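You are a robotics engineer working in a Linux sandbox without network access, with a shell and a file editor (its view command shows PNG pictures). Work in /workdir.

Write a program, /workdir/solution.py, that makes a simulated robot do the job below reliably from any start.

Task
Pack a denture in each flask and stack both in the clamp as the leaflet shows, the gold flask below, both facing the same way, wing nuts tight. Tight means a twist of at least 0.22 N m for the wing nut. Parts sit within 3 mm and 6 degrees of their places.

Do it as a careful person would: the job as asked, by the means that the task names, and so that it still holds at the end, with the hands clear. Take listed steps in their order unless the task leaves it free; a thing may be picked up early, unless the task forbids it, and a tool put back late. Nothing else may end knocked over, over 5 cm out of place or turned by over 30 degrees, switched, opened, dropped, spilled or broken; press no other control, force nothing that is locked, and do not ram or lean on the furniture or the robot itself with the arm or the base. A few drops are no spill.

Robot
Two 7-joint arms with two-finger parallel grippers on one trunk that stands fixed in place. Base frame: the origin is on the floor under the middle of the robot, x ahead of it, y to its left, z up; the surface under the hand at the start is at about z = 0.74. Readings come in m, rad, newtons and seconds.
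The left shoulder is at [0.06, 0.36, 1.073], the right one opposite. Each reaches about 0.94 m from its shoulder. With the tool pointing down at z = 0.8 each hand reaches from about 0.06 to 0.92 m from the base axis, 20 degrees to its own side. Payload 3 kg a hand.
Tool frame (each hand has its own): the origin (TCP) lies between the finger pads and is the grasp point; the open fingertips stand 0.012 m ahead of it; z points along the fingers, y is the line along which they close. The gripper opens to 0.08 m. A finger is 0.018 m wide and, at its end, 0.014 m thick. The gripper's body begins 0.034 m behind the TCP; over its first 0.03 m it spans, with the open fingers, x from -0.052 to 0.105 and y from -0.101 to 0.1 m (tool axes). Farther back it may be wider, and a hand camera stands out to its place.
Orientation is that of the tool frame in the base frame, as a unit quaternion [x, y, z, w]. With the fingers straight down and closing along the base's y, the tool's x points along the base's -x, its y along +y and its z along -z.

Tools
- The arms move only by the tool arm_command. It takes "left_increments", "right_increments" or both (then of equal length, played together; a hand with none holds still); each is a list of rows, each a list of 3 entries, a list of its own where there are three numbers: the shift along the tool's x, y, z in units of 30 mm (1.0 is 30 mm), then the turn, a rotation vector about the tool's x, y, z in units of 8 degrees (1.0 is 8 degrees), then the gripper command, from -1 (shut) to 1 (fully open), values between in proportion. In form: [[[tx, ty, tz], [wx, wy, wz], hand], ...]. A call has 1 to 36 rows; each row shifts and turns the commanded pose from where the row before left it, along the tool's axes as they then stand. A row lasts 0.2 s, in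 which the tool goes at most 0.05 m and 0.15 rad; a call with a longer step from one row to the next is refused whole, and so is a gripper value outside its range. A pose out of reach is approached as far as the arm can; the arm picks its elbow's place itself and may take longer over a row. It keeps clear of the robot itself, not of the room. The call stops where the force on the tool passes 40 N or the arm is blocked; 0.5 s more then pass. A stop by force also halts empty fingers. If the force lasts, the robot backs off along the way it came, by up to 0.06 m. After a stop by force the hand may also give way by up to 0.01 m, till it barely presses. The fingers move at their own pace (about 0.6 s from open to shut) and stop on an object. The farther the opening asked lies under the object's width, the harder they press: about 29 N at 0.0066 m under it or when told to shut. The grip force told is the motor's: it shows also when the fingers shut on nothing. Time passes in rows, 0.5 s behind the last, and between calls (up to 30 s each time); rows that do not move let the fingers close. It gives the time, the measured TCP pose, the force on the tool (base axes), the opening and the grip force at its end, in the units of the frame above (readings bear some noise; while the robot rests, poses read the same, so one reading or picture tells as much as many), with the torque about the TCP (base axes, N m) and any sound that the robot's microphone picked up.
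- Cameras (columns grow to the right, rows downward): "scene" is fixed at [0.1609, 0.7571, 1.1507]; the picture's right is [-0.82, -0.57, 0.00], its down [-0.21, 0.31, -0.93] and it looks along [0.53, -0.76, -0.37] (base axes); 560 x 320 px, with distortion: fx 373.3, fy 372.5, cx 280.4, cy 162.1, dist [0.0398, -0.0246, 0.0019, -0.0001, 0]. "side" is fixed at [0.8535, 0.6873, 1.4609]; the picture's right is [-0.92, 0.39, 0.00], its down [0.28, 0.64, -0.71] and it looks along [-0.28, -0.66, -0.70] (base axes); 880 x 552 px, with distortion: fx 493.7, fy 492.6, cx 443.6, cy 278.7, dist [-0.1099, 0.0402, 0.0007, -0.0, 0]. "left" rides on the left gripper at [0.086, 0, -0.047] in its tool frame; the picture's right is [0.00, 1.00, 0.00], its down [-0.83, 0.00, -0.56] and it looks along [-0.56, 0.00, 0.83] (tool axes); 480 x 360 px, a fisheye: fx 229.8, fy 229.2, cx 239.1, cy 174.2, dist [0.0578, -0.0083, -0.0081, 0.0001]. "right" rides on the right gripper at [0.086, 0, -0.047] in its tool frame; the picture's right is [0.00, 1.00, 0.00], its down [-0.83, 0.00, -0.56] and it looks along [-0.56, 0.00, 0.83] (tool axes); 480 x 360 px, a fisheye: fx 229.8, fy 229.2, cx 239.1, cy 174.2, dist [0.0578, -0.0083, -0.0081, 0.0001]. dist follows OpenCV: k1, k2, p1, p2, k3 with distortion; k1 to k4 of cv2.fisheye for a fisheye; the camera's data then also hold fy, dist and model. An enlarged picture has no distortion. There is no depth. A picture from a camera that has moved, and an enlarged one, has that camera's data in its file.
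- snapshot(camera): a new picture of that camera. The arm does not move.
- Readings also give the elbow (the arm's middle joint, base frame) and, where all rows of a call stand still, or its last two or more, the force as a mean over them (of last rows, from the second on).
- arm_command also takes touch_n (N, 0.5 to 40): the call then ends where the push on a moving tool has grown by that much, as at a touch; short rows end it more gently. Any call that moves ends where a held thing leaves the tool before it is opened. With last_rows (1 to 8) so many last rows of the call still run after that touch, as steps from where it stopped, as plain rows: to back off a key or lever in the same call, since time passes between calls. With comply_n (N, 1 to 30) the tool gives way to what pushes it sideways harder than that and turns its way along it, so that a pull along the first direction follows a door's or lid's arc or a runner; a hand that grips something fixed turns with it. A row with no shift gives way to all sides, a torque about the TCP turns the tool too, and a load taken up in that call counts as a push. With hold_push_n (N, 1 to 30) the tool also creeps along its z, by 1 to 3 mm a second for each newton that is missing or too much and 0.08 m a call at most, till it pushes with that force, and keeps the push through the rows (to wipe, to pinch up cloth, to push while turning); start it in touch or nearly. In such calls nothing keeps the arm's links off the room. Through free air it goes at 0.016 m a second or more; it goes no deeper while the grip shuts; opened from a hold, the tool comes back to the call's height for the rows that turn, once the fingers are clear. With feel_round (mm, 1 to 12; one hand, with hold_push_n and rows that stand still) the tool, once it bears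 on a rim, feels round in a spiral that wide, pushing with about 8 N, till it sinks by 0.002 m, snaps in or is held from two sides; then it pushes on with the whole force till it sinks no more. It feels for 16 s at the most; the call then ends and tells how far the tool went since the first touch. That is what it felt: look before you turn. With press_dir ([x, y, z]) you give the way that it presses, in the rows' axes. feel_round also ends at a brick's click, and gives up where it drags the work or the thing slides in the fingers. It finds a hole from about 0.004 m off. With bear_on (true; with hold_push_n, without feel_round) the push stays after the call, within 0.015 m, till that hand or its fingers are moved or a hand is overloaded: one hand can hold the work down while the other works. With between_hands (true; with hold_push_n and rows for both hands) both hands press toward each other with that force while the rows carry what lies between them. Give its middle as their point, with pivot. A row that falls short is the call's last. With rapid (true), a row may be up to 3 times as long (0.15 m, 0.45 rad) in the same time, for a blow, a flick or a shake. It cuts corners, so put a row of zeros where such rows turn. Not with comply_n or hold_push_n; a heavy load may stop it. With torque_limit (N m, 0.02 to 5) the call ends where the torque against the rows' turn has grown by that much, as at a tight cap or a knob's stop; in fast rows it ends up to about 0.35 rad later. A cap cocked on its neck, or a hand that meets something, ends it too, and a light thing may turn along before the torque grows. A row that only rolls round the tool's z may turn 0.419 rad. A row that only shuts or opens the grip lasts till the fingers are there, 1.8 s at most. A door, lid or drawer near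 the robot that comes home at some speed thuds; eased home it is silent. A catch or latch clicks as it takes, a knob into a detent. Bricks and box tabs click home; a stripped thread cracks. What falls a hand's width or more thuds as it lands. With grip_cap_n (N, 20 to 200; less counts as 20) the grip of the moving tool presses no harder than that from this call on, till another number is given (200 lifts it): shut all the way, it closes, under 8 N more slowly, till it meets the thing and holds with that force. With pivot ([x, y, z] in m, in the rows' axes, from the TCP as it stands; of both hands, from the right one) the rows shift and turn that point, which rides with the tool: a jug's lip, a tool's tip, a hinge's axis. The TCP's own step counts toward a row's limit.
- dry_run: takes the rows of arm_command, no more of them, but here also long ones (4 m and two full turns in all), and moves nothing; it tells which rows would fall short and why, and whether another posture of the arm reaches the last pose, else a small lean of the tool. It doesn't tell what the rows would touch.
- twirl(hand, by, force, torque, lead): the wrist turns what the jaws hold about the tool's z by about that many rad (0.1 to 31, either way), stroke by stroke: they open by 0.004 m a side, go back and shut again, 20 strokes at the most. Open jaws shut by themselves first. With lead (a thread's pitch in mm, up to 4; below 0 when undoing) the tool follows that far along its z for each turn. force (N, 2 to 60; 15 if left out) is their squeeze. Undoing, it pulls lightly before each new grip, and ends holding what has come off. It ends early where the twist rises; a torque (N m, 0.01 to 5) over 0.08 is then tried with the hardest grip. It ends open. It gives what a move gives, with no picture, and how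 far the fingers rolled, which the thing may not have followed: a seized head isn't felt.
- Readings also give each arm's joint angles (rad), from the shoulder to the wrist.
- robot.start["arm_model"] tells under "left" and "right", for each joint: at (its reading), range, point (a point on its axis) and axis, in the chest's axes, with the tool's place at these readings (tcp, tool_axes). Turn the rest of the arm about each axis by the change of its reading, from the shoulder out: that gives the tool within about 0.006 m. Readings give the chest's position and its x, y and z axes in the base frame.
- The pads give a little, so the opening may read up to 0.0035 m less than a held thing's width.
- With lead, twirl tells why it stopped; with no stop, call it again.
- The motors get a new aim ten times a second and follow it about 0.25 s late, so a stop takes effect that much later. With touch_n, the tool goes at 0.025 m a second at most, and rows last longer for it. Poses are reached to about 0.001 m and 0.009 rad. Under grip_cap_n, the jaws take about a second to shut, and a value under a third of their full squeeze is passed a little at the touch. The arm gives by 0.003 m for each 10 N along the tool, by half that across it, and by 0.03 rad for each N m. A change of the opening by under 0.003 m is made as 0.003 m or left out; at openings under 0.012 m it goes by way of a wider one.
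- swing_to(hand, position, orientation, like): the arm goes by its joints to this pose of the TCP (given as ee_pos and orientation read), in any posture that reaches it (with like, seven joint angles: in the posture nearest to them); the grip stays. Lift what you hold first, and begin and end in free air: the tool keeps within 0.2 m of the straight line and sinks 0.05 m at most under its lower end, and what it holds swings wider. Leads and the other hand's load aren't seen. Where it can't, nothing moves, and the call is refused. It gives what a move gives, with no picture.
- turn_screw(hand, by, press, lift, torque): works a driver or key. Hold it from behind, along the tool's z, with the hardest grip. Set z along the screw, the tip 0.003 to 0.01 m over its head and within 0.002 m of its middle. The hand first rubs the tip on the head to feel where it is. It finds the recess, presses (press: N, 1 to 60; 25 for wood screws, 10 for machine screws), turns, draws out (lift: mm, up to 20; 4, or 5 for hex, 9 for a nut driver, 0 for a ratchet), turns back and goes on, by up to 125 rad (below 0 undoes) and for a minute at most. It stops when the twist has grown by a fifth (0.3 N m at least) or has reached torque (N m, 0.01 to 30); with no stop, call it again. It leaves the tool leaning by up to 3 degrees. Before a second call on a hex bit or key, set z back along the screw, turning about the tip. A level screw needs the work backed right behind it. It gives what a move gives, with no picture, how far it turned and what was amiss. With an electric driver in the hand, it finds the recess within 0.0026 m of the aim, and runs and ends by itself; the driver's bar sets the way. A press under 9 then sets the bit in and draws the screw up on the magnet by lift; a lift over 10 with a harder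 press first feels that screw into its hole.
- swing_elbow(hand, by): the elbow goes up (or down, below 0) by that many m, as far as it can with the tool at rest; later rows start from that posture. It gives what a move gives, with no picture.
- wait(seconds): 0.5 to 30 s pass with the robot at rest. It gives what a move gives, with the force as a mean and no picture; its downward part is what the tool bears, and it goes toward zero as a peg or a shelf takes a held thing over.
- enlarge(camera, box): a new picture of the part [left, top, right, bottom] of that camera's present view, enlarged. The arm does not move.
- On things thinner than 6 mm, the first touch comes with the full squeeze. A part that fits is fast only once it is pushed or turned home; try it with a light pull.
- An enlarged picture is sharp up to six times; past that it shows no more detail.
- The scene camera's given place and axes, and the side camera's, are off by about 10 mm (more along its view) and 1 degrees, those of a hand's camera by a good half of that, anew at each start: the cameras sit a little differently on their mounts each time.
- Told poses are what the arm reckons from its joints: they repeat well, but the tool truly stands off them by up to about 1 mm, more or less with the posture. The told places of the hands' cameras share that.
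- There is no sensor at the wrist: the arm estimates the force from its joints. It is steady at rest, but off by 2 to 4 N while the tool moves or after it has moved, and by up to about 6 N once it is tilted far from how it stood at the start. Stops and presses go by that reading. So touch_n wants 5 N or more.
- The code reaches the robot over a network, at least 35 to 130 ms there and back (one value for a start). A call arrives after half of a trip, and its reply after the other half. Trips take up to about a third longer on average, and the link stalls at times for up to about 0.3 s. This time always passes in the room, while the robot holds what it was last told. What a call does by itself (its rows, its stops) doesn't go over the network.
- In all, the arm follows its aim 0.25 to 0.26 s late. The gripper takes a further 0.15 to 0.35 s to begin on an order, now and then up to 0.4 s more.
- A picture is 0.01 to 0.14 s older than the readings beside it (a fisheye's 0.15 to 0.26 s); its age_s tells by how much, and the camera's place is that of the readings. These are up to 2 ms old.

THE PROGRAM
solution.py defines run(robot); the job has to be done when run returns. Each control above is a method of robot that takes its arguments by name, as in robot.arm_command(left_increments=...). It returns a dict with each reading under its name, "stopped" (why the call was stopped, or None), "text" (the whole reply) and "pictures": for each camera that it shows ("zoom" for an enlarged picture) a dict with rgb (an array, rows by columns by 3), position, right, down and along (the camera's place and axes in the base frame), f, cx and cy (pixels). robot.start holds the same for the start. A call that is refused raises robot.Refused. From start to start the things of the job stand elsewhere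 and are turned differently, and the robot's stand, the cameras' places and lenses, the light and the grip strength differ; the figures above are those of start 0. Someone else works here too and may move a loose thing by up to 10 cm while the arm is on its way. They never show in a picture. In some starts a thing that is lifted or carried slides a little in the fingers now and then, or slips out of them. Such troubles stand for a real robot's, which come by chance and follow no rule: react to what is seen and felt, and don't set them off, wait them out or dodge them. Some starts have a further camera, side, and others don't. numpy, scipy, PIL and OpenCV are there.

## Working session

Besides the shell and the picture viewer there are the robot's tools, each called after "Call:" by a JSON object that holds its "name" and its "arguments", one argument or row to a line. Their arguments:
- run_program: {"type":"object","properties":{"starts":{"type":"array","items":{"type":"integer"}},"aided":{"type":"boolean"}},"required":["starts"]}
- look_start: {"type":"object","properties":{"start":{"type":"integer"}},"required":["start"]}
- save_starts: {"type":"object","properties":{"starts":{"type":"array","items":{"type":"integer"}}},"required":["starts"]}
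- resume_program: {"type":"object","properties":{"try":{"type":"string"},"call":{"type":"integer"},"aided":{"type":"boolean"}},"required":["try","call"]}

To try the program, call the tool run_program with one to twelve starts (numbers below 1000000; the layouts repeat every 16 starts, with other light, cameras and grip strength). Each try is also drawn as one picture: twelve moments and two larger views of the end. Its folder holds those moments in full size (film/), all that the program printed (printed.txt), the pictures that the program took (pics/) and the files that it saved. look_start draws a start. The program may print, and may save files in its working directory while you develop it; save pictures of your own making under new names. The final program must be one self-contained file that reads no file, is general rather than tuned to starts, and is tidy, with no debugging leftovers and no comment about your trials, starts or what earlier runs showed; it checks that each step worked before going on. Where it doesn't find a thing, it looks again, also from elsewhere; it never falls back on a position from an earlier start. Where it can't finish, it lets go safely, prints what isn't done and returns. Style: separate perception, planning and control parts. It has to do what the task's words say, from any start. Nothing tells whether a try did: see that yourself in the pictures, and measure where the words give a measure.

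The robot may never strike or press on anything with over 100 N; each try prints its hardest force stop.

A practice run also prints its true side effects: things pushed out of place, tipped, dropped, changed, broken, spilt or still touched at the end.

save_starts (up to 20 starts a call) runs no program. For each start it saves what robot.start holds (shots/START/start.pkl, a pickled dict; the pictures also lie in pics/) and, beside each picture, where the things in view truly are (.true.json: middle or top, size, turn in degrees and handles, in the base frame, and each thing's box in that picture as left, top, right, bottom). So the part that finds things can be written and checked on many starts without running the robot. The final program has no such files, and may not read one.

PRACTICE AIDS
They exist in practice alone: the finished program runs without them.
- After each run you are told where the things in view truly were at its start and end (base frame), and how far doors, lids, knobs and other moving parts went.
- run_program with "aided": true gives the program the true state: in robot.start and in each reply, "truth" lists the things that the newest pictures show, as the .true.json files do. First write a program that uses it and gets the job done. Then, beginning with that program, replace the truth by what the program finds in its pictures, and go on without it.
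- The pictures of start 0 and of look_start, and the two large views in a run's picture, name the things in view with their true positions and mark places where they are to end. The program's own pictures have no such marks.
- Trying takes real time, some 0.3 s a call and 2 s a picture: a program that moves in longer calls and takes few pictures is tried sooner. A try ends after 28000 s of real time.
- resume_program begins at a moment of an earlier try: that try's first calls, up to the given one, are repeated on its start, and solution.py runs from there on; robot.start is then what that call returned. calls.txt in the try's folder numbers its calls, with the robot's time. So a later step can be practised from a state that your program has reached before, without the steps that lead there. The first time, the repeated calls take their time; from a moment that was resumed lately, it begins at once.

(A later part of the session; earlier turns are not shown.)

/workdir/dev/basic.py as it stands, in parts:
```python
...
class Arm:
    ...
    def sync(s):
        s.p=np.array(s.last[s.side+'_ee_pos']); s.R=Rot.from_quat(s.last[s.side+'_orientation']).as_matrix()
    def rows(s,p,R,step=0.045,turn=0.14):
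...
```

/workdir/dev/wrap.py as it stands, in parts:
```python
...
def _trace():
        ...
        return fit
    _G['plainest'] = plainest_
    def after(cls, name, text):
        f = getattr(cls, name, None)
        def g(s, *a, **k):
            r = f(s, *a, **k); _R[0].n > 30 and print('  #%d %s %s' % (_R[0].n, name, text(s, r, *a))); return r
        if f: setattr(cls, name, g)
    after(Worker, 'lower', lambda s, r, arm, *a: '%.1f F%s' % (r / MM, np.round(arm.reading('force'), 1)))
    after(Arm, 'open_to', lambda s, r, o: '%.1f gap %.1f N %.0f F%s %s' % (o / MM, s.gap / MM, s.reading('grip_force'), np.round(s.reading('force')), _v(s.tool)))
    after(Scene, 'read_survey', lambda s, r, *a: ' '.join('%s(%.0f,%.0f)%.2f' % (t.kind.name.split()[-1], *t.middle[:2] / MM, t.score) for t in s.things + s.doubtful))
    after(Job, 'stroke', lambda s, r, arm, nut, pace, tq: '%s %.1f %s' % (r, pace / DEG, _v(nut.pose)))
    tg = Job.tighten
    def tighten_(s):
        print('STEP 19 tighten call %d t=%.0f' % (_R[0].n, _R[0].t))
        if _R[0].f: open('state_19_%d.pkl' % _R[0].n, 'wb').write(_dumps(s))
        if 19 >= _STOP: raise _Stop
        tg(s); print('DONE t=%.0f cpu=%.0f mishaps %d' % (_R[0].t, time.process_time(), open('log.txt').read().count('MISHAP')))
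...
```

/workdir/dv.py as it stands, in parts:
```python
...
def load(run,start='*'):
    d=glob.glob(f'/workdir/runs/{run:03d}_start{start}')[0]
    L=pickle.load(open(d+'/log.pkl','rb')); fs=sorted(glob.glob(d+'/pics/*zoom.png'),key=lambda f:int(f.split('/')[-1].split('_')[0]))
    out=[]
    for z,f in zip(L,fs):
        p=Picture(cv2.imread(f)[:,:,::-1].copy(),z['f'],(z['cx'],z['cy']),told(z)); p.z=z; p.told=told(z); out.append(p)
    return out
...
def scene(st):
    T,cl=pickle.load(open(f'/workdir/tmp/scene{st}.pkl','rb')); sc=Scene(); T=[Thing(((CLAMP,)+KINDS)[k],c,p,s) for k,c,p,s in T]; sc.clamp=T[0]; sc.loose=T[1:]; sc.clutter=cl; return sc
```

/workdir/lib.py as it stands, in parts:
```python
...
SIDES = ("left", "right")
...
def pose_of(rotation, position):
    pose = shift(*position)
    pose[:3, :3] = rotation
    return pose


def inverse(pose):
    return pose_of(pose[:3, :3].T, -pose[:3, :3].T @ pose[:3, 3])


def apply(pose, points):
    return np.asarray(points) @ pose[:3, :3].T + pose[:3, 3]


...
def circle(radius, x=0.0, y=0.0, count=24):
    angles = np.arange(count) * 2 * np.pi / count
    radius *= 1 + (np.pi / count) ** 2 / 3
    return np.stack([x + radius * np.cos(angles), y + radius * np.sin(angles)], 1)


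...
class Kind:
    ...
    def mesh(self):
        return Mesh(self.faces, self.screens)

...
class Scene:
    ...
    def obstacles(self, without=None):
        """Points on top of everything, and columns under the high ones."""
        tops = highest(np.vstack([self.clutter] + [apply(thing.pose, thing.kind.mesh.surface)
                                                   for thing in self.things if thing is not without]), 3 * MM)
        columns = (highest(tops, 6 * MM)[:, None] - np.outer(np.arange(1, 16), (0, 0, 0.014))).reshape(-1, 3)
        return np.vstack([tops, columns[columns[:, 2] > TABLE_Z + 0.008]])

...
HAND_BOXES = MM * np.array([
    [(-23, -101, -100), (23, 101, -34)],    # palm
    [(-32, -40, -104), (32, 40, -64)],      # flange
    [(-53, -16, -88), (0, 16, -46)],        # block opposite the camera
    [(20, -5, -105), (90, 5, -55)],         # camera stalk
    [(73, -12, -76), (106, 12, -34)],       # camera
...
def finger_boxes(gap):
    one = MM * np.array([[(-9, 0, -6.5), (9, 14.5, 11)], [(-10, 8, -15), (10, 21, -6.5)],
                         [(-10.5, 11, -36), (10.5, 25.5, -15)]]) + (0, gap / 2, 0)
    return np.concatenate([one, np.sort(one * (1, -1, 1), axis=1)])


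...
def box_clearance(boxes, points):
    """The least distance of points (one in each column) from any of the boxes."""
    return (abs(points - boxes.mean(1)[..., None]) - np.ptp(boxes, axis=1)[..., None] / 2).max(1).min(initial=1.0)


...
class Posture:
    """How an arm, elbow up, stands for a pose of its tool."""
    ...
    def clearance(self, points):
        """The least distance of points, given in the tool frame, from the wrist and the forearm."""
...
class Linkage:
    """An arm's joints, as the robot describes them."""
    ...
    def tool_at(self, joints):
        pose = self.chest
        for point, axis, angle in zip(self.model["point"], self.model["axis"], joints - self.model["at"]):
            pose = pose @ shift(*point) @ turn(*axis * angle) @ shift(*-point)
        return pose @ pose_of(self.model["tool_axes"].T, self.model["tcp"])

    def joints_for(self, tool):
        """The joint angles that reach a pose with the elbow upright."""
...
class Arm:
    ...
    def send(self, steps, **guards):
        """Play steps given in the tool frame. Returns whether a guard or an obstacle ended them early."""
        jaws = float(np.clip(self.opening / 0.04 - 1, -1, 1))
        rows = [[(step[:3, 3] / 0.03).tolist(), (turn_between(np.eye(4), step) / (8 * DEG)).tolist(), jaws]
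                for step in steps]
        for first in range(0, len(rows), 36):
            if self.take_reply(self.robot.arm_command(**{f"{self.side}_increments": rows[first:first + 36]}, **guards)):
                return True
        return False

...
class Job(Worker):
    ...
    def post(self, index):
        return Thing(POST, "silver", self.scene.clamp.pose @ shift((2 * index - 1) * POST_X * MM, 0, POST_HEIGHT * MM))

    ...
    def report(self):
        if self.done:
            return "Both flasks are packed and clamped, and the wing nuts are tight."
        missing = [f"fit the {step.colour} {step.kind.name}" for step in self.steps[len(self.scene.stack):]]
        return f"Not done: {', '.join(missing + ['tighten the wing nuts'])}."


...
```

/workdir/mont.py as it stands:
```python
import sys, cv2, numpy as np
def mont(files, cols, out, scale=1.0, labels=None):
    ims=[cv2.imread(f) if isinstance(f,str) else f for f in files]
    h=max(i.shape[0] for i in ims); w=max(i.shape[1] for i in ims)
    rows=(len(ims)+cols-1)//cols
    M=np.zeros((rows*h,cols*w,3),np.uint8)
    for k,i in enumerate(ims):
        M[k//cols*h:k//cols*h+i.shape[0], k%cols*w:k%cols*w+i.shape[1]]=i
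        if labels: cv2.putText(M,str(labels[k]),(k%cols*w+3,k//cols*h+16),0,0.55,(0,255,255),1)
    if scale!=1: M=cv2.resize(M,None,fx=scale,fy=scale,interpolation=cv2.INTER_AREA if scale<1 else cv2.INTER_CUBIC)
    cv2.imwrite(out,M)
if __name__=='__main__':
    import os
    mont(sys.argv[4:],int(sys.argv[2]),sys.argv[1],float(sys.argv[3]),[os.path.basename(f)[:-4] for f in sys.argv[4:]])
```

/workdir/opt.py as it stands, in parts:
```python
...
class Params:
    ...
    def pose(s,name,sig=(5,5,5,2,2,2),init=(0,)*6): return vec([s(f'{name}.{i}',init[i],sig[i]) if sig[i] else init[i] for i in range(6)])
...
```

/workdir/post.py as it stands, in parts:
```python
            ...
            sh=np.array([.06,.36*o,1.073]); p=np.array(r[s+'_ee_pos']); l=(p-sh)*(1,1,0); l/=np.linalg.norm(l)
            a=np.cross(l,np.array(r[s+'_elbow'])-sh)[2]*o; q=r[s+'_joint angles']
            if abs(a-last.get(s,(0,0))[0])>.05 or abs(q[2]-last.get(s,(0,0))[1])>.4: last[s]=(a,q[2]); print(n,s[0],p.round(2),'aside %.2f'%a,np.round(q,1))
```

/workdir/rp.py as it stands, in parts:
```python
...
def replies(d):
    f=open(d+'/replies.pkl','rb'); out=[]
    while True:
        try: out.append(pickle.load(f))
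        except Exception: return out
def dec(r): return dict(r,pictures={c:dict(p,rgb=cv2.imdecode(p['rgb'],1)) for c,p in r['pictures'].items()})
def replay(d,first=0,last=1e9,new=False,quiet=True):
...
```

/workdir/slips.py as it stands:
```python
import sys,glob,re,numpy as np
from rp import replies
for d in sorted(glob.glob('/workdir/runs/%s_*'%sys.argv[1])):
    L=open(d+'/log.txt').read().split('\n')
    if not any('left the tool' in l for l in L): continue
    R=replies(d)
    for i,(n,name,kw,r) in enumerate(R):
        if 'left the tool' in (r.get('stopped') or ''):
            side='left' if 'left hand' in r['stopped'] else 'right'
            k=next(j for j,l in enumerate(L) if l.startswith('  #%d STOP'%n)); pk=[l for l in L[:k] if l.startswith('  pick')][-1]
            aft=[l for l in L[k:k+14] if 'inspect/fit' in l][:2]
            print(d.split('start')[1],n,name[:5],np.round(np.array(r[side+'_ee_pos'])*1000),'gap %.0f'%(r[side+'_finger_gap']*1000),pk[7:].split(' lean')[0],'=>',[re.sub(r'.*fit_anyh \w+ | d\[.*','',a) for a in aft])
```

```bash
cd /workdir && cat > ctx.py <<'E'
"""ctx.py RUN start:from-to ...: log lines between calls"""
import sys,re
for a in sys.argv[2:]:
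    st,r=a.split(':'); lo,hi=map(int,r.split('-')); n=0; print('==',a)
    for l in open(f'/workdir/runs/{sys.argv[1]}_start{st}/log.txt'):
        m=re.match(r'  #(\d+)|STEP .* call (\d+)',l); n=int(m[1] or m[2]) if m else n
        if lo<=n<=hi and not l.startswith(('Trouble','Not done')) and '/track' not in l and 'check_lo/' not in l and 'look_bac/' not in l and 'fit_part/look' not in l:
            print(re.sub(r' d\[.*|-?0\.0 -?0\.0 (?=\S+\])','',l.strip())[:150 if 'survey' not in l else 0] or '#%d survey '%n+' '.join(x for x in l.split()[2:] if not x.endswith('0.00'))[-230:])
E
python ctx.py 025 8:200-212 8:352-366 8:412-429 0:226-243 0:411-418 6:214-227
```

```text
== 8:200-212
#200 => track 0.87* 0.87 [825.1 160.0 740.3|-99.2]
#203 open_to 0.0 gap 58.0 N 39 F[-0. -0.  2.] [831.1 158.0 753.9|2.4 -4.5 60.1]
#206 => check_lo 0.49 0.71* [6.0 -4.8 12.9|-10.2 -0.3 -39.1]
#206 => check_lo 0.49 0.71* [6.0 -4.8 12.9|-10.2 -0.3 -39.1]
#209 => check_lo 0.67* 0.67 [6.0 -4.8 12.9|-10.2 -0.3 -39.2]
#209 => check_lo 0.67* 0.67 [6.0 -4.8 12.9|-10.2 -0.3 -39.2]
#210 => track 0.91* 0.92 [576.8 -2.5 740.9|-0.0 0.1 0.8]
#211 MISHAP the denture sits badly in the fingers
== 8:352-366
#357 inspect/fit_anyh NUT 0.37 [834.7 258.0 739.7|80.8]
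#357 inspect/fit_anyh NUT 0.85 [832.6 254.1 743.4|5.3 21.5 71.1]
pick wing nut [832.7 254.1 743.3|5.3 21.5 71.1] left lean 9 cost 17.2 ((0, 0, 16.5), 0) -> [6.5 -0.0 24.6|90.0]
#359 => track 0.88* 0.87 [833.6 254.5 744.5|4.9 21.1 71.7]
#361 => track 0.81* 0.82 [833.0 254.0 744.7|5.7 21.6 71.0]
#364 open_to 0.0 gap 12.8 N 39 F[-1.  0.  2.] [840.7 257.9 769.7|-0.7 -9.1 25.8]
#364 MISHAP the fingers missed the wing nut
#365 open_to 20.8 gap 20.8 N 0 F[-0. -0.  1.] [840.5 258.0 768.2|-0.7 -9.1 25.8]
== 8:412-429
#412 STOP stopped (left hand): the held thing left the tool; the commanded pose is now the measured one
#412 TEXT ' 0.0, 0.0007], [0.0, 1.0, 0.0005], [-0.0007, -0.0005, 1.0]]\nheard: thud\nstopped (left hand): the held thing left the tool; the commanded 
#412 MISHAP the knock-out disc slipped out of the fingers
#413 open_to 8.0 gap 8.0 N 0 F[-0. -1.  1.] [659.2 37.1 1006.6|0.2 -0.1 0.5]
#417 inspect/fit_anyh DISC 0.14 [642.6 20.1 845.7|5.5]
#417 inspect/fit_anyh DISC 0.25 [631.2 23.5 852.9|37.1 -8.8 -7.1]
#421 inspect/fit_anyh DISC 0.92 [647.8 28.7 753.7|-0.0]
pick knock-out disc [647.8 28.7 753.7|-0.0] left lean 30 cost 12.2 ((0, 0, 9), 120) -> [8.0 -0.0 17.4|-28.6 0.0 150.0]
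#424 => track 0.95* 0.95 [647.7 28.3 755.1|-0.2]
#426 => track 0.92* 0.93 [647.1 28.1 754.9|0.3]
#428 MISHAP something is in the way of the knock-out disc
== 0:226-243
#226 => look_bac 0.80* 0.80 [586.5 54.4 787.4|82.6]
STEP 4 flask top call 226 t=265 cpu=44
pick flask top [658.5 233.4 740.0|-95.3] left lean 10 cost 4.3 ((0, 38.6, 32.5), 90) -> [-9.1 38.6 41.0|9.9 0.0 -180.0]
#230 => track 0.85* 0.85 [657.6 232.8 739.7|-95.2]
#232 => track 0.84* 0.87 [657.1 233.6 740.8|-0.0 0.1 -95.2]
#235 open_to 0.0 gap 6.2 N 29 F[-1.  2.  2.] [695.4 228.8 781.9|-1.2 -9.7 -85.0]
#238 => check_lo 0.08* 0.07 [-10.0 38.4 41.1|9.8 0.6 177.8]
#239 => check_lo 0.08* 0.07 0.10 0.16 [-10.0 38.4 41.1|9.8 0.6 177.8]
#239 MISHAP the flask top can't be made out in the fingers
#241 => check_lo 0.05* 0.08 [-8.3 38.9 39.5|9.8 0.2 -179.6]
#242 => check_lo 0.05* 0.08 0.10 0.07 [-8.3 38.9 39.5|9.8 0.2 -179.6]
#242 MISHAP the flask top can't be made out in the fingers
== 0:411-418
#411 => track 0.76* 0.76 [442.0 -52.9 740.7|-0.1 0.0 -80.8]
#413 => track 0.71* 0.71 [442.7 -54.1 740.4|0.1 -0.1 -81.0]
#416 STOP stopped in row 6 (left hand): the force on the tool passed its limit at 40 N (the readings are from after the
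#417 open_to 0.0 gap 8.3 N 29 F[-0.  0. -1.] [404.7 -57.1 767.2|-1.5 9.8 81.3]
== 6:214-227
#215 => track 0.67* 0.67 [591.5 75.5 767.9|-91.5]
#217 => check_lo 0.12* 0.15 [4.8 4.7 14.8|-139.7]
#218 => check_lo 0.12 0.15 0.20 0.37* [7.1 6.3 15.2|-11.9 -17.1 -136.9]
#223 STOP stopped in row 1 (right hand): the force on the tool passed its limit at 42 N (the readings are from after the
#223 MISHAP the right arm was stopped: stopped in row 1 (right hand): the force on the tool passed its limit at 42 N (the readings are from after the 
#225 => check_lo 0.09 0.34* [7.8 6.0 14.2|-25.2 -10.8 -139.8]
#226 => check_lo 0.09 0.34* 0.32 0.43 [7.8 6.0 14.2|-25.2 -10.8 -139.8]
#226 MISHAP the denture can't be made out in the fingers
```

```bash
cd /workdir && python ctx.py 025 5:137-149 5:440-456 5:832-849 7:553-562 7:700-709 7:788-797 2:688-697 11:484-490; cat ds.py dsv.py
```

```text
== 5:137-149
#137 STOP stopped in row 3 (left hand): the held thing left the tool; the commanded pose is now the measured one
#137 MISHAP the knock-out disc slipped out of the fingers
#138 open_to 8.0 gap 8.0 N 0 F[-1.  2. -1.] [815.4 328.3 817.0|0.2 0.3 63.6]
#143 inspect/fit_anyh DISC 0.84 [814.4 329.5 740.3|0.3]
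STEP 1 knock-out disc call 143 t=174 cpu=37
pick knock-out disc [814.3 329.5 740.0|0.3] left lean 0 cost 5.3 ((0, 0, 9), 30) -> [0.0 0.0 16.8|60.0]
#146 => track 0.89* 0.89 [815.2 328.3 740.8|1.1]
#148 => track 0.03* 0.01 [812.1 328.7 740.0|1.2]
#148 MISHAP the knock-out disc isn't where it was
== 5:440-456
#441 open_to 0.0 gap 22.8 N 36 F[ 0.  0. -0.] [831.1 -300.3 757.9|3.3 0.6 176.1]
#444 => check_lo 0.84* 0.85 [-1.6 0.1 13.0|21.1 -0.2 0.9]
#444 => check_lo 0.84* 0.85 [-1.6 0.1 13.0|21.1 -0.2 0.9]
#448 lower 1.2 F[ 0.3 -0.8  0.1]
#449 open_to 30.0 gap 29.9 N 0 F[ 0. -1. -0.] [414.0 -259.0 754.9|-21.6 0.0 0.2]
#455 inspect/fit_anyh WASHER 0.48 [411.5 -259.3 744.9|-6.3]
#455 inspect/fit_anyh WASHER 0.55 [412.5 -259.3 741.4|-4.4 8.1 -1.9]
#455 MISHAP the washer isn't where it was put
== 5:832-849
#834 open_to 0.0 gap 15.6 N 36 F[-3.  0.  2.] [688.7 48.6 755.3|-23.2 -22.9 -44.9]
#837 => check_lo 0.85* 0.89 [-6.2 0.3 13.7|32.6 -0.1 0.2]
#837 => check_lo 0.85* 0.89 [-6.2 0.3 13.7|32.6 -0.1 0.2]
#841 lower 0.6 F[-3.5 -1.   0.1]
#842 open_to 23.0 gap 22.8 N 0 F[-4. -1. -0.] [391.8 159.5 755.4|-33.0 0.0 0.1]
#848 inspect/fit_anyh NUT 0.56 [389.3 159.5 734.1|0.1]
#848 inspect/fit_anyh NUT 0.38 [390.1 159.1 757.4|-3.4 1.4 179.7]
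#848 MISHAP the wing nut isn't where it was put
== 7:553-562
#556 inspect/fit_anyh SPRING 0.94 [731.5 -237.6 738.7|-0.2]
pick spring [731.4 -237.6 740.0|-0.2] right lean 0 cost 1.8 ((0, 0, 15), 0) -> [0.0 -0.0 19.8|-90.0]
#559 => track 0.94* 0.95 [731.1 -237.3 741.4|-0.5]
#561 => track 0.08* 0.03 [729.6 -237.6 740.0|-0.3]
#561 MISHAP the spring isn't where it was
== 7:700-709
#703 => look_bac 0.90* 0.88 [595.7 -50.0 924.8|-2.6]
STEP 16 washer call 703 t=869 cpu=115
#708 inspect/fit_anyh WASHER 0.32 [802.6 100.8 742.8|16.9]
#708 inspect/fit_anyh WASHER 0.58 [801.5 99.0 747.5|0.3 44.6 -5.8]
#708 MISHAP no way to take the washer
== 7:788-797
#791 inspect/fit_anyh WASHER 0.24 [667.6 483.5 753.9|7.3]
#791 inspect/fit_anyh WASHER 0.32 [663.4 483.1 752.0|37.1 12.6 -5.8]
#796 inspect/fit_anyh WASHER 0.19 [916.1 -104.7 752.5|3.6]
#796 inspect/fit_anyh WASHER 0.43 [912.1 -107.1 750.7|43.9 0.6 0.4]
#796 MISHAP no washer in sight
== 2:688-697
#690 => look_bac 0.91* 0.89 [555.9 4.5 902.6|3.0]
STEP 14 spring call 690 t=904 cpu=116
#696 inspect/fit_anyh SPRING 0.96 [912.8 -189.1 740.5|7.2]
#696 MISHAP no way to take the spring
== 11:484-490
#485 => check_lo 0.70* 0.71 [-19.4 0.0 19.9|43.8 0.1 89.7]
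#485 => check_lo 0.70* 0.71 [-19.4 0.0 19.9|43.8 0.1 89.7]
#488 => check_lo 0.85* 0.84 [-19.4 0.0 19.9|43.8 0.1 89.7]
#488 => check_lo 0.85* 0.84 [-19.4 0.0 19.9|43.8 0.1 89.7]
#489 => track 0.00* 0.00 [519.1 48.0 740.0|177.5]
#489 MISHAP the clamp isn't where it was
"""ds.py RUNGLOB: replays every fit_part of the runs, saves all locate calls"""
import os,sys,glob,pickle,types,io,contextlib,numpy as np
from rp import replies,dec
os.makedirs('tmp/ds',exist_ok=True)
for d in sorted(glob.glob('/workdir/runs/'+sys.argv[1])):
    m=types.ModuleType('sol'); sys.modules['sol']=m; exec(compile(open(d+'/solution.py').read(),'sol','exec'),m.__dict__); R={n:(name,r) for n,name,kw,r in replies(d)}
    class Fake(m._Rec):
        def __init__(s,n): s.n=n; s.f=None; s.t=0; s.Refused=KeyboardInterrupt; s.start=dec(R[min(R)][1])
        def __getattr__(s,name):
            def call(**kw):
                s.n+=1
                if s.n not in R or R[s.n][0]!=name: raise m._Stop
                return dec(R[s.n][1])
            return call
    L=[]; import traceback
    def hook(n,name,mesh,pics,g,a,k,fit):
        st=[f.name for f in traceback.extract_stack()]
        L.append(dict(n=n,name=name,who='/'.join(x[:8] for x in st[-4:-2]),pics=[(p.rgb,p.focal,p.centre,p.pose,p.blockers.astype(np.float32)) for p in pics],g=g,a=a,k=k,pose=fit.pose,score=fit.score))
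    m._HOOK[0]=hook; m._trace()
    for n,f in sorted((int(f[:-4].split('_')[-1]),f) for f in glob.glob(d+'/state_*.pkl')):
        rec=m._R[0]=Fake(n)
        with contextlib.redirect_stdout(io.StringIO()):
            try:
                job=m._loads(open(f,'rb').read(),rec); k=len(job.scene.stack)
                job.fit_part(job.steps[k]) if k<19 else None
            except (m._Stop,m.Mishap): pass
    pickle.dump(L,open('tmp/ds/'+os.path.basename(d)+'.pkl','wb'))
"""dsv.py RUN start:call ... [raw=1 all=1 cols= s= new=1]"""
import sys,pickle,glob,functools
from dv import *
import lib
from mont import mont
@functools.lru_cache(2)
def ds(run,st):
    L=pickle.load(open(f'/workdir/tmp/ds/{run}_start{st}.pkl','rb'))
    for e in L: e['pics']=[Picture(*p) for p in e['pics']]; e['kind']=getattr(lib,e['name'],None); e['st']=st
    return L
def view(E,cols=4,s=.7,raw=False,every=False):
    ims=[];lab=[]
    for e in E:
        for p in (e['pics'] if every else e['pics'][-1:]):
            ims.append(draw(p,[] if raw else [(e['kind'].mesh,e['pose'])],k=1)); lab.append('%s:%d %s %.2f'%(e['st'],e['n'],e['name'],e['score']))
    mont(ims,cols,'/workdir/tmp/m.png',s,lab)
if __name__=='__main__':
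    a=dict(x.split('=') for x in sys.argv[2:] if '=' in x); E=[]
    for x in sys.argv[2:]:
        if ':' in x: st,n=x.split(':'); E+=[e for e in ds(sys.argv[1],st) if e['n']==int(n)]
    if 'new' in a:
        for e in E: f=locate(e['kind'].mesh,e['pics'],e['g'],*e['a'],**e['k']); e['pose'],e['score']=f.pose,f.score
    view(E,int(a.get('cols',4)),float(a.get('s',.7)),'raw' in a,'all' in a)
```

```bash
cd /workdir && cat > pv.py <<'E'
"""pv.py RUN start:call ... : raw pictures"""
import sys,functools,numpy as np
from rp import replies,dec
from mont import mont
a=dict(x.split('=') for x in sys.argv[2:] if '=' in x)
R=functools.lru_cache(1)(lambda st:{n:r for n,_,_,r in replies(f'/workdir/runs/{sys.argv[1]}_start{st}')})
ims=[];lab=[]
for x in sys.argv[2:]:
    if ':' in x:
        st,n=x.split(':'); n=int(n)
        while not R(st)[n]['pictures']: n-=1
        ims.append((255*(dec(R(st)[n])['pictures']['zoom']['rgb'][:,:,::-1]/255.)**.75).astype(np.uint8)); lab.append(f'{st}:{n}')
mont(ims,int(a.get('cols',4)),'/workdir/tmp/m.png',float(a.get('s',.62)),lab)
E
python pv.py 025 0:232 0:238 6:215 6:217 5:148 5:455 5:848 7:561 7:708 11:489 8:206 8:426 8:361 2:696 0:413 2:370
```

```text
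(no output)
```

View /workdir/tmp/m.png

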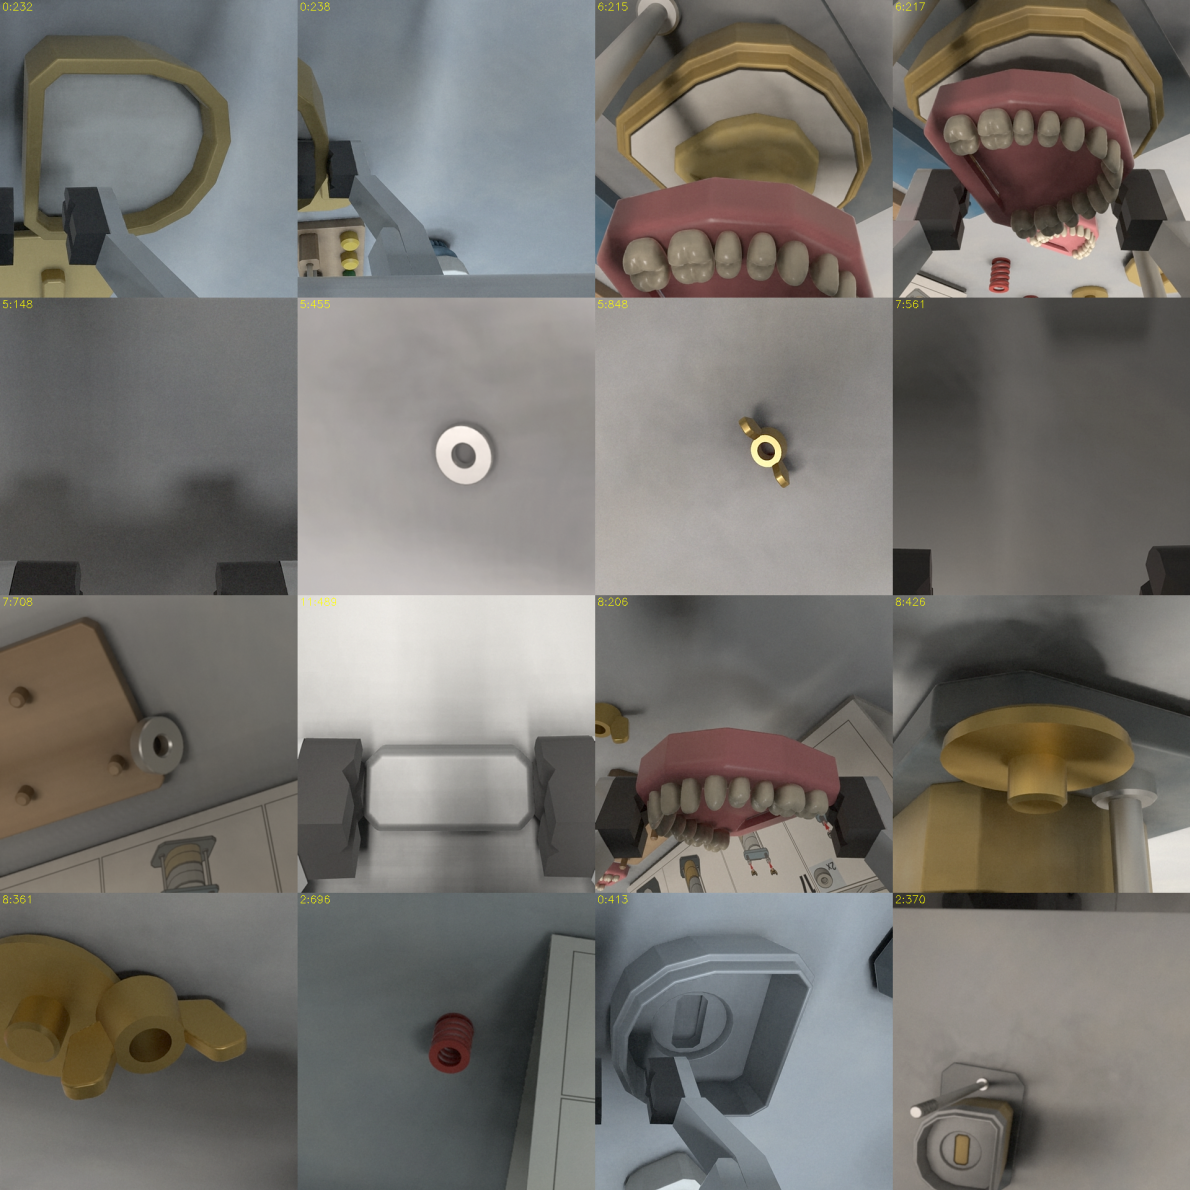

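```bash
cd /workdir && cat >> dv.py <<'E'
def state(pat,k=0):
    import lib
    f=sorted(glob.glob('/workdir/runs/'+pat),key=lambda f:int(f[:-4].split('_')[-1]))[k]
    u=pickle.Unpickler(open(f,'rb')); u.persistent_load=lambda k:None if k=='ROBOT' else getattr(lib,k); return u.load()
def topview(sc,x=(0.28,1.02),y=(-0.56,0.56),res=1.6,extra=()):
    im=np.full((int((x[1]-x[0])*1000/res),int((y[1]-y[0])*1000/res),3),255,np.uint8); P=sc.obstacles(); P=P[np.argsort(P[:,2])]
    col=cv2.applyColorMap(np.clip((P[:,2]-.74)/.21*255,0,255).astype(np.uint8)[:,None],cv2.COLORMAP_JET)[:,0]
    px=lambda p:(int((p[1]-y[0])*1000/res),int((p[0]-x[0])*1000/res))
    for p,c in zip(P,col): cv2.circle(im,px(p),1,c.tolist(),-1)
    for p in extra: cv2.circle(im,px(p),1,(255,0,255),-1)
    return im
E
cat > t9.py <<'E'
from dv import *
from rp import replies
J=state('025_start2/state_14*'); K=state('025_start7/state_16*'); L=state('025_start8/state_07*',1)
cv2.imwrite('tmp/m.png',np.hstack([topview(J.scene),topview(K.scene)]))
for st,lo,hi in ((8,426,430),(8,443,445),(0,414,417),(6,218,223),(2,864,868)):
    for n,name,kw,r in replies(f'runs/025_start{st}'):
        if lo<=n<=hi and name!='enlarge':
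            s='left' if 'left_increments' in kw or kw.get('hand')=='left' else 'right'
            print(st,n,name[:3],np.array(r[s+'_ee_pos'])*1000,r[s+'_force'],r[s+'_ft_torque'],(r['stopped'] or '')[:18], np.round(r[s+'_joint angles'],1) if st==2 else '')
E
OMP_NUM_THREADS=1 python t9.py; python ctx.py 025 2:850-867
```

```text
8 427 arm [648.7  29.6 795. ] [-0.6, 0.8, -0.1] [-0.09, 0.17, 0.02]  
8 428 arm [648.8  28.7 784.4] [-1.1, 0.5, 0.5] [0.05, 0.13, 0.06] stopped in row 5 ( 
8 429 arm [ 647.3   29.1 1000.8] [0.4, 1.1, -1.3] [-0.06, 0.17, 0.01]  
8 430 swi [ 639.7  -25.1 1013.5] [0.3, 0.1, 0.7] [-0.13, 0.07, -0.13]  
8 443 arm [648.2  29.9 795.1] [-1.0, 0.6, -0.8] [-0.06, 0.16, -0.05]  
8 444 arm [648.   28.1 794.1] [-1.0, 0.6, -1.0] [-0.03, 0.04, 0.02]  
8 445 arm [648.4  28.6 784.6] [-0.5, 0.4, -1.3] [-0.04, 0.2, 0.02] stopped in row 5 ( 
0 414 arm [403.3 -58.1 788.9] [-0.2, 0.8, -0.4] [-0.13, 0.08, 0.02]  
0 415 arm [404.3 -57.8 790.7] [-0.9, 0.9, 0.1] [-0.1, 0.01, 0.0]  
0 416 arm [404.8 -56.8 767. ] [0.4, 0.9, -0.7] [-0.17, 0.2, -0.04] stopped in row 6 ( 
0 417 arm [404.7 -57.1 767.2] [-0.2, 0.0, -0.9] [-0.15, 0.07, -0.1]  
6 219 arm [596.5  78.1 820.3] [4.9, 1.6, 5.1] [-0.35, 0.9, 0.28]  
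6 220 arm [596.   78.4 820.6] [8.2, 2.9, 15.5] [-0.71, 1.29, 0.28]  
6 221 arm [596.2  78.5 820.5] [9.4, 2.7, 25.6] [-1.2, 1.56, 0.32]  
6 222 arm [596.   78.5 820.4] [14.6, 6.5, 32.1] [-1.96, 1.89, 0.3]  
6 223 arm [596.9  79.  821.9] [7.3, 1.1, 2.9] [-0.4, 0.9, 0.38] stopped in row 1 ( 
2 864 arm [ 900.3 -193.2  816.6] [0.2, -0.1, -1.5] [0.1, -0.19, -0.14]  [ 0.1  1.2  0.2  1.2 -0.2 -0.1 -3.2]
2 866 arm [ 899.8 -191.9 1000.6] [1.3, 0.5, -1.4] [0.05, -0.07, 0.04]  [ 0.   0.8  0.2  1.4 -0.2  0.1 -3.2]
2 867 arm [ 672.9  -98.4 1003.7] [0.0, 0.7, -1.5] [0.01, -0.25, -0.06] stopped in row 8 ( [-0.7  0.6  1.1  2.1 -0.5  0.1 -3.4]
2 868 arm [ 670.   -91.9 1026.3] [0.6, 0.4, -0.2] [0.01, -0.11, -0.09] stopped in row 6 ( [-0.7  0.5  1.1  2.1 -0.5  0.2 -3.4]
== 2:850-867
#853 inspect/fit_anyh SPRING 0.95 [913.9 -188.9 739.4|-6.3]
pick spring [913.9 -188.9 740.0|-6.3] right lean 50 cost 15.4 ((0, 0, 15), 120) -> [-5.0 0.0 20.3|43.9 0.0 150.0]
#857 => track 0.97* 0.97 [912.0 -189.3 740.8|-4.7]
#859 => track 0.95* 0.94 [912.2 -188.6 741.6|-6.1]
#862 open_to 0.0 gap 16.4 N 21 F[2. 1. 0.] [900.1 -191.5 757.0|42.1 13.1 163.0]
#865 => check_lo 0.92* 0.88 [-4.5 0.2 19.6|44.1 -0.8 150.7]
#865 => check_lo 0.92* 0.88 [-4.5 0.2 19.6|44.1 -0.8 150.7]
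REFUSED swing_to it found no way there; nothing moved
#867 STOP stopped in row 8 (right hand): the arm was blocked (forearm on something outside); the commanded pose is now t
#867 TEXT "rn about the tool's z of: [6.283, -0.698]\nthe right forearm leant on something, up to 65 N\nchest position: [0.0001, 0.0001, 1.073]\nchest
#867 MISHAP the right arm was stopped: stopped in row 8 (right hand): the arm was blocked (forearm on something outside); the commanded pose is now th
```

View /workdir/tmp/m.png

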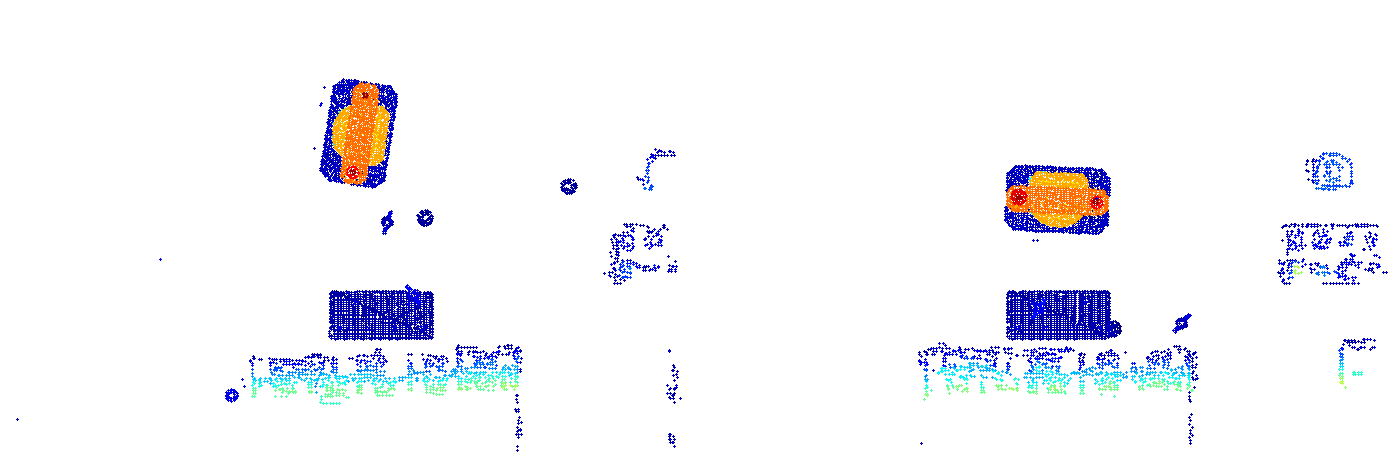

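```bash
cd /workdir; cat > t9.py <<'E'
from dv import *
from rp import replies,replay
import rp
def tool(r,s): return pose_of(Rotation.from_quat(r[s+'_orientation']).as_matrix(),r[s+'_ee_pos'])
L=state('025_start8/state_07*',1); R={n:r for n,_,_,r in replies('runs/025_start8')}
T=tool(R[428],'left'); print(T, R[428]['left_joint angles'], R[428]['left_elbow']); P=Posture('left',T); print('link',P.link,'hinge',P.hinge,'fore',P.forearm)
for th in L.scene.things:
    p=apply(inverse(T)@th.pose,th.kind.mesh.surface).T.copy(); c=[box_clearance(b[None],p) for b in np.concatenate([HAND_BOXES,finger_boxes(.022)])]+[P.clearance(p)]
    if min(c)<.03: print(th.kind.name,np.round(np.array(c)*1000))
for i in (0,1): print('tip',apply(inverse(T),L.post(i).pose[:3,3])*1000)
print('up',T[2,:3])
for st,side in ((2,'right'),(11,'right'),(11,'left')):
    RR=replies(f'runs/025_start{st}'); lk=Linkage(side,RR[0][3])
    for (n,name,kw,r),(n0,_,_,r0) in zip(RR[1:],RR):
        if name=='arm_command' and side+'_increments' in kw and n>100 and np.linalg.norm((tool(r,side)-tool(r0,side))[:2,3])>.115:
            way=np.linspace(r0[side+'_joint angles'],lk.joints_for(tool(r,side)),7)
            print(st,n,way[0],way[-1],np.array(r[side+'_joint angles']).round(1)); print(np.array([lk.tool_at(q)[:3,3] for q in way]).T)
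E
OMP_NUM_THREADS=1 python t9.py
```

```text
[[ 0.75   0.5   -0.434  0.649]
 [ 0.434 -0.866 -0.248  0.029]
 [-0.5   -0.002 -0.866  0.784]
 [ 0.     0.     0.     1.   ]] [0.358, 0.97, 0.07, 1.309, 0.379, 1.216, -2.409] [0.346, 0.2472, 1.183]
link [ 0.76  0.65 -0.  ] hinge [-0.65  0.76  0.  ] fore [0.717 0.613 0.333]
clamp [12. 18.  1. 47. 55. 35.  5. 11. 13. 12. 27. 36. 24.]
flask bottom [ 46.  76.  58.  67.  77. 112.  13.  22.  29.   7.  18.  27. 109.]
plaster mould [ 47.  77.  59.  68.  92. 113.  18.  24.  31.  13.  20.  28. 110.]
denture [ 43.  73.  55.  67. 111. 109.  29.  30.  33.  29.  28.  31. 106.]
flask top [17. 47. 29. 49. 90. 83. 14. 19. 22.  8. 12. 16. 80.]
flask lid [ 13.  43.  25.  54. 107.  79.  25.  29.  29.  25.  24.  24.  76.]
flask bottom [ 14.  19.   1.  57. 110.  52.  28.  30.  30.  28.  27.  26.  49.]
pressure bar [37. 53. 53. 34. 18. 78. 43. 39. 37. 59. 63. 64. 73.]
wing nut [102.  93. 125.  35.  19.  99. 116. 115. 114. 116. 115. 114.  80.]
tip [-194.51   -39.617  -73.712]
tip [-100.719   20.713 -127.93 ]
up [-0.5   -0.002 -0.866]
Traceback (most recent call last):
  File "/workdir/t9.py", line 15, in <module>
    if name=='arm_command' and side+'_increments' in kw and n>100 and np.linalg.norm((tool(r,side)-tool(r0,side))[:2,3])>.115:
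                                                                                                   ~~~~^^^^^^^^^
  File "/workdir/t9.py", line 4, in tool
    def tool(r,s): return pose_of(Rotation.from_quat(r[s+'_orientation']).as_matrix(),r[s+'_ee_pos'])
                                                     ~^^^^^^^^^^^^^^^^^^
KeyError: 'right_orientation'
```

```bash
cd /workdir; cat > t9.py <<'E'
from dv import *
from rp import replies,replay
def tool(r,s): return pose_of(Rotation.from_quat(r[s+'_orientation']).as_matrix(),r[s+'_ee_pos'])
for st in range(12):
  RR=[x for x in replies(f'runs/025_start{st}') if 'left_orientation' in x[3]]; o=[]
  for side in SIDES:
    lk=Linkage(side,RR[0][3]); Q=np.array([r[side+'_joint angles'] for _,_,_,r in RR]); E=np.array([abs(r[side+'_elbow'][1]) for _,_,_,r in RR]); k=abs(Q[:,2]).argmax()
    o.append('%s q3 %.1f@%d j7 %.1f..%.1f elb %.3f@%d'%(side[0],Q[k,2],RR[k][0],Q[:,6].min(),Q[:,6].max(),E.max(),RR[E.argmax()][0]))
    for (n,name,kw,r),(n0,_,_,r0) in zip(RR[1:],RR):
        if name=='arm_command' and side+'_increments' in kw and n>100 and np.linalg.norm((tool(r,side)-tool(r0,side))[:2,3])>.145:
            way=np.linspace(r0[side+'_joint angles'],lk.joints_for(tool(r,side)),7)
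            print(st,n,way[0].round(1),way[-1].round(1),np.array(r[side+'_joint angles']).round(1)); print(np.array([lk.tool_at(q)[:3,3] for q in way]).T)
  print(st,*o)
E
OMP_NUM_THREADS=1 python t9.py; grep -B3 -A1 REFUSED runs/025_start11/log.txt | cut -c1-130
```

```text
0 l q3 0.5@1007 j7 -2.6..1.8 elb 0.373@98 r q3 0.2@14 j7 -2.6..1.8 elb 0.364@93
1 l q3 0.2@571 j7 -1.3..1.2 elb 0.370@618 r q3 0.2@14 j7 -1.4..1.1 elb 0.370@403
2 867 [ 0.   0.8  0.2  1.4 -0.2  0.1 -3.2] [ 0.5  0.3  0.   2.1  0.2  0.1 -3.6] [-0.7  0.6  1.1  2.1 -0.5  0.1 -3.4]
[[ 0.9    0.867  0.831  0.793  0.753  0.711  0.668]
 [-0.193 -0.157 -0.128 -0.107 -0.092 -0.082 -0.078]
 [ 1.     1.003  1.007  1.009  1.011  1.012  1.012]]
2 l q3 0.2@131 j7 -2.0..1.2 elb 0.375@173 r q3 1.3@871 j7 -3.6..1.4 elb 0.442@869
3 l q3 0.5@963 j7 -3.1..1.2 elb 0.387@193 r q3 0.2@14 j7 -2.9..0.9 elb 0.399@447
4 l q3 0.6@1043 j7 -3.1..1.9 elb 0.398@543 r q3 0.2@694 j7 -3.1..1.9 elb 0.366@283
5 l q3 -0.1@855 j7 -2.9..1.8 elb 0.385@855 r q3 -0.6@953 j7 -3.1..1.8 elb 0.381@757
6 l q3 0.5@971 j7 -2.6..1.9 elb 0.380@743 r q3 -0.3@220 j7 -2.7..1.4 elb 0.365@97
7 l q3 0.1@5 j7 -1.7..1.7 elb 0.411@786 r q3 0.2@14 j7 -2.4..1.6 elb 0.377@467
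8 l q3 0.2@219 j7 -2.8..1.8 elb 0.366@44 r q3 0.2@14 j7 -1.9..0.8 elb 0.401@137
9 l q3 0.6@786 j7 -2.8..2.1 elb 0.385@138 r q3 0.2@14 j7 -1.6..2.0 elb 0.365@81
10 l q3 0.5@949 j7 -3.0..1.7 elb 0.383@366 r q3 0.2@14 j7 -3.0..1.5 elb 0.380@163
11 626 [0.4 0.2 0.  1.8 0.9 0.9 1.6] [ 0.9 -0.   0.   2.1 -0.8  0.8 -1.2] [ 0.6  0.   0.3  2.1 -0.8  0.7 -1.2]
[[ 0.649  0.614  0.584  0.558  0.534  0.509  0.479]
 [-0.011  0.007  0.022  0.037  0.055  0.076  0.102]
 [ 1.133  1.116  1.107  1.105  1.11   1.12   1.134]]
11 l q3 -2.3@655 j7 -3.3..1.6 elb 0.570@649 r q3 0.3@627 j7 -2.3..1.6 elb 0.373@579
  #623 check_lo/search BAR 0.94 [31.5 -0.4 56.0|40.3 0.3 -179.9] d[ 0.3 -0.1  0.1]
  #623 => check_lo 0.94* 0.94 [31.6 -0.3 56.0|40.5 0.0 -179.8]
  #623 => check_lo 0.94* 0.94 [31.6 -0.3 56.0|40.5 0.0 -179.8]
  REFUSED swing_to it found no way there; nothing moved
  #633 aim_at_p/track POST 0.85 [582.8 43.6 942.9|-0.0 0.0 -179.6] d[ 1.5 -0.7 -2.6]
--
  #817 check_lo/search NUT 0.84 [-6.4 0.2 18.1|21.9 -0.5 -89.7] d[-0.4  0.  -0.1]
  #817 => check_lo 0.84* 0.84 [-6.2 0.1 18.1|21.5 0.1 -90.2]
  #817 => check_lo 0.84* 0.84 [-6.2 0.1 18.1|21.5 0.1 -90.2]
  REFUSED swing_to it found no way there; nothing moved
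  #822 lower 0.3 F[-0.4  1.3  5.6]
```

```bash
cd /workdir; cat > jt.py <<'E'
"""jt.py RUN st:lo-hi : arm readings"""
from dv import *
from rp import replies
import sys
for a in sys.argv[2:]:
    st,r=a.split(':'); lo,hi=map(int,r.split('-'))
    for n,name,kw,r in replies(f'runs/{sys.argv[1]}_start{st}'):
        if lo<=n<=hi and 'left_orientation' in r:
            s='left' if 'left_increments' in kw or kw.get('hand')=='left' else 'right'
            print(n,s[0],name[:3],'t%.0f'%r['time'],(np.array(r[s+'_ee_pos'])*1000).round(),'F',np.round(r[s+'_force']),'q',np.round(r[s+'_joint angles'],1),'gap %.1f'%(r[s+'_finger_gap']*1000),np.round(kw['like'],1) if 'like' in kw else '',(r['stopped'] or '')[:18])
E
python jt.py 025 11:644-660 11:816-821
```

```text
644 r swi t817 [ 380. -379. 1060.] F [1. 2. 0.] q [-0.1 -0.7 -0.   2.8  0.   1.1 -0.1] gap 45.8 [-0.1 -0.7  0.   2.8 -0.   1.1 -0.1] 
645 l swi t820 [ 556.   88. 1010.] F [0. 2. 1.] q [ 0.4  0.1  0.1  2.1 -0.   0.9  0.1] gap 80.0 [0.5 0.1 0.  2.1 0.  0.9 0.1] 
647 l arm t822 [ 596.  178. 1010.] F [1. 1. 1.] q [ 0.3  0.1 -0.   2.1 -0.   0.9 -0.1] gap 80.0  
649 l swi t829 [ 558.  142. 1000.] F [1. 3. 2.] q [ 1.9 -0.9 -1.6  2.4 -1.1  0.5 -3.1] gap 80.0 [ 0.5 -0.1  0.   2.5  0.1  0.2 -3.6] 
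650 l arm t831 [556. 143. 857.] F [1. 2. 2.] q [ 2.2 -0.9 -2.1  2.3 -1.6  0.2 -2.8] gap 28.1  
652 l arm t833 [557. 142. 787.] F [1. 2. 1.] q [ 2.3 -1.1 -2.2  2.2 -1.9  0.2 -2.6] gap 28.1  
654 l arm t834 [558. 143. 780.] F [0. 3. 1.] q [ 2.3 -1.1 -2.2  2.2 -1.9  0.2 -2.6] gap 28.1  
655 l arm t836 [557. 142. 758.] F [1. 3. 2.] q [ 2.3 -1.2 -2.3  2.1 -2.   0.2 -2.6] gap 28.1  
656 l arm t837 [558. 142. 758.] F [1. 3. 1.] q [ 2.3 -1.2 -2.2  2.1 -2.   0.2 -2.5] gap 17.1  
657 l arm t838 [557. 142. 777.] F [ 2.  2. -1.] q [ 2.3 -1.1 -2.2  2.2 -2.   0.2 -2.6] gap 17.1  
658 l arm t839 [557. 142. 816.] F [2. 1. 1.] q [ 2.3 -1.  -2.2  2.2 -1.8  0.2 -2.6] gap 17.1  
660 l arm t841 [ 557.  141. 1002.] F [2. 3. 0.] q [ 1.9 -0.9 -1.6  2.4 -1.1  0.4 -3.1] gap 17.1  
816 r arm t1036 [ 796. -125.  817.] F [0. 3. 0.] q [ 0.4  0.9 -0.   1.3 -0.5  0.7 -1.8] gap 34.8  
818 r arm t1038 [ 797. -126. 1001.] F [-1.  3. -0.] q [ 0.3  0.7  0.1  1.3 -0.4  1.  -1.9] gap 34.8  
819 r arm t1039 [ 797. -126. 1013.] F [-2.  2. -2.] q [ 0.3  0.7  0.1  1.3 -0.4  1.  -2. ] gap 34.8  
820 r arm t1046 [ 711.  -80. 1013.] F [0. 3. 2.] q [ 0.5  0.6 -0.2  1.3  0.5  1.3  1.2] gap 34.8  
821 r arm t1048 [710. -81. 819.] F [1. 3. 1.] q [ 0.5  0.9 -0.2  1.4  0.6  1.   1. ] gap 34.8  
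```

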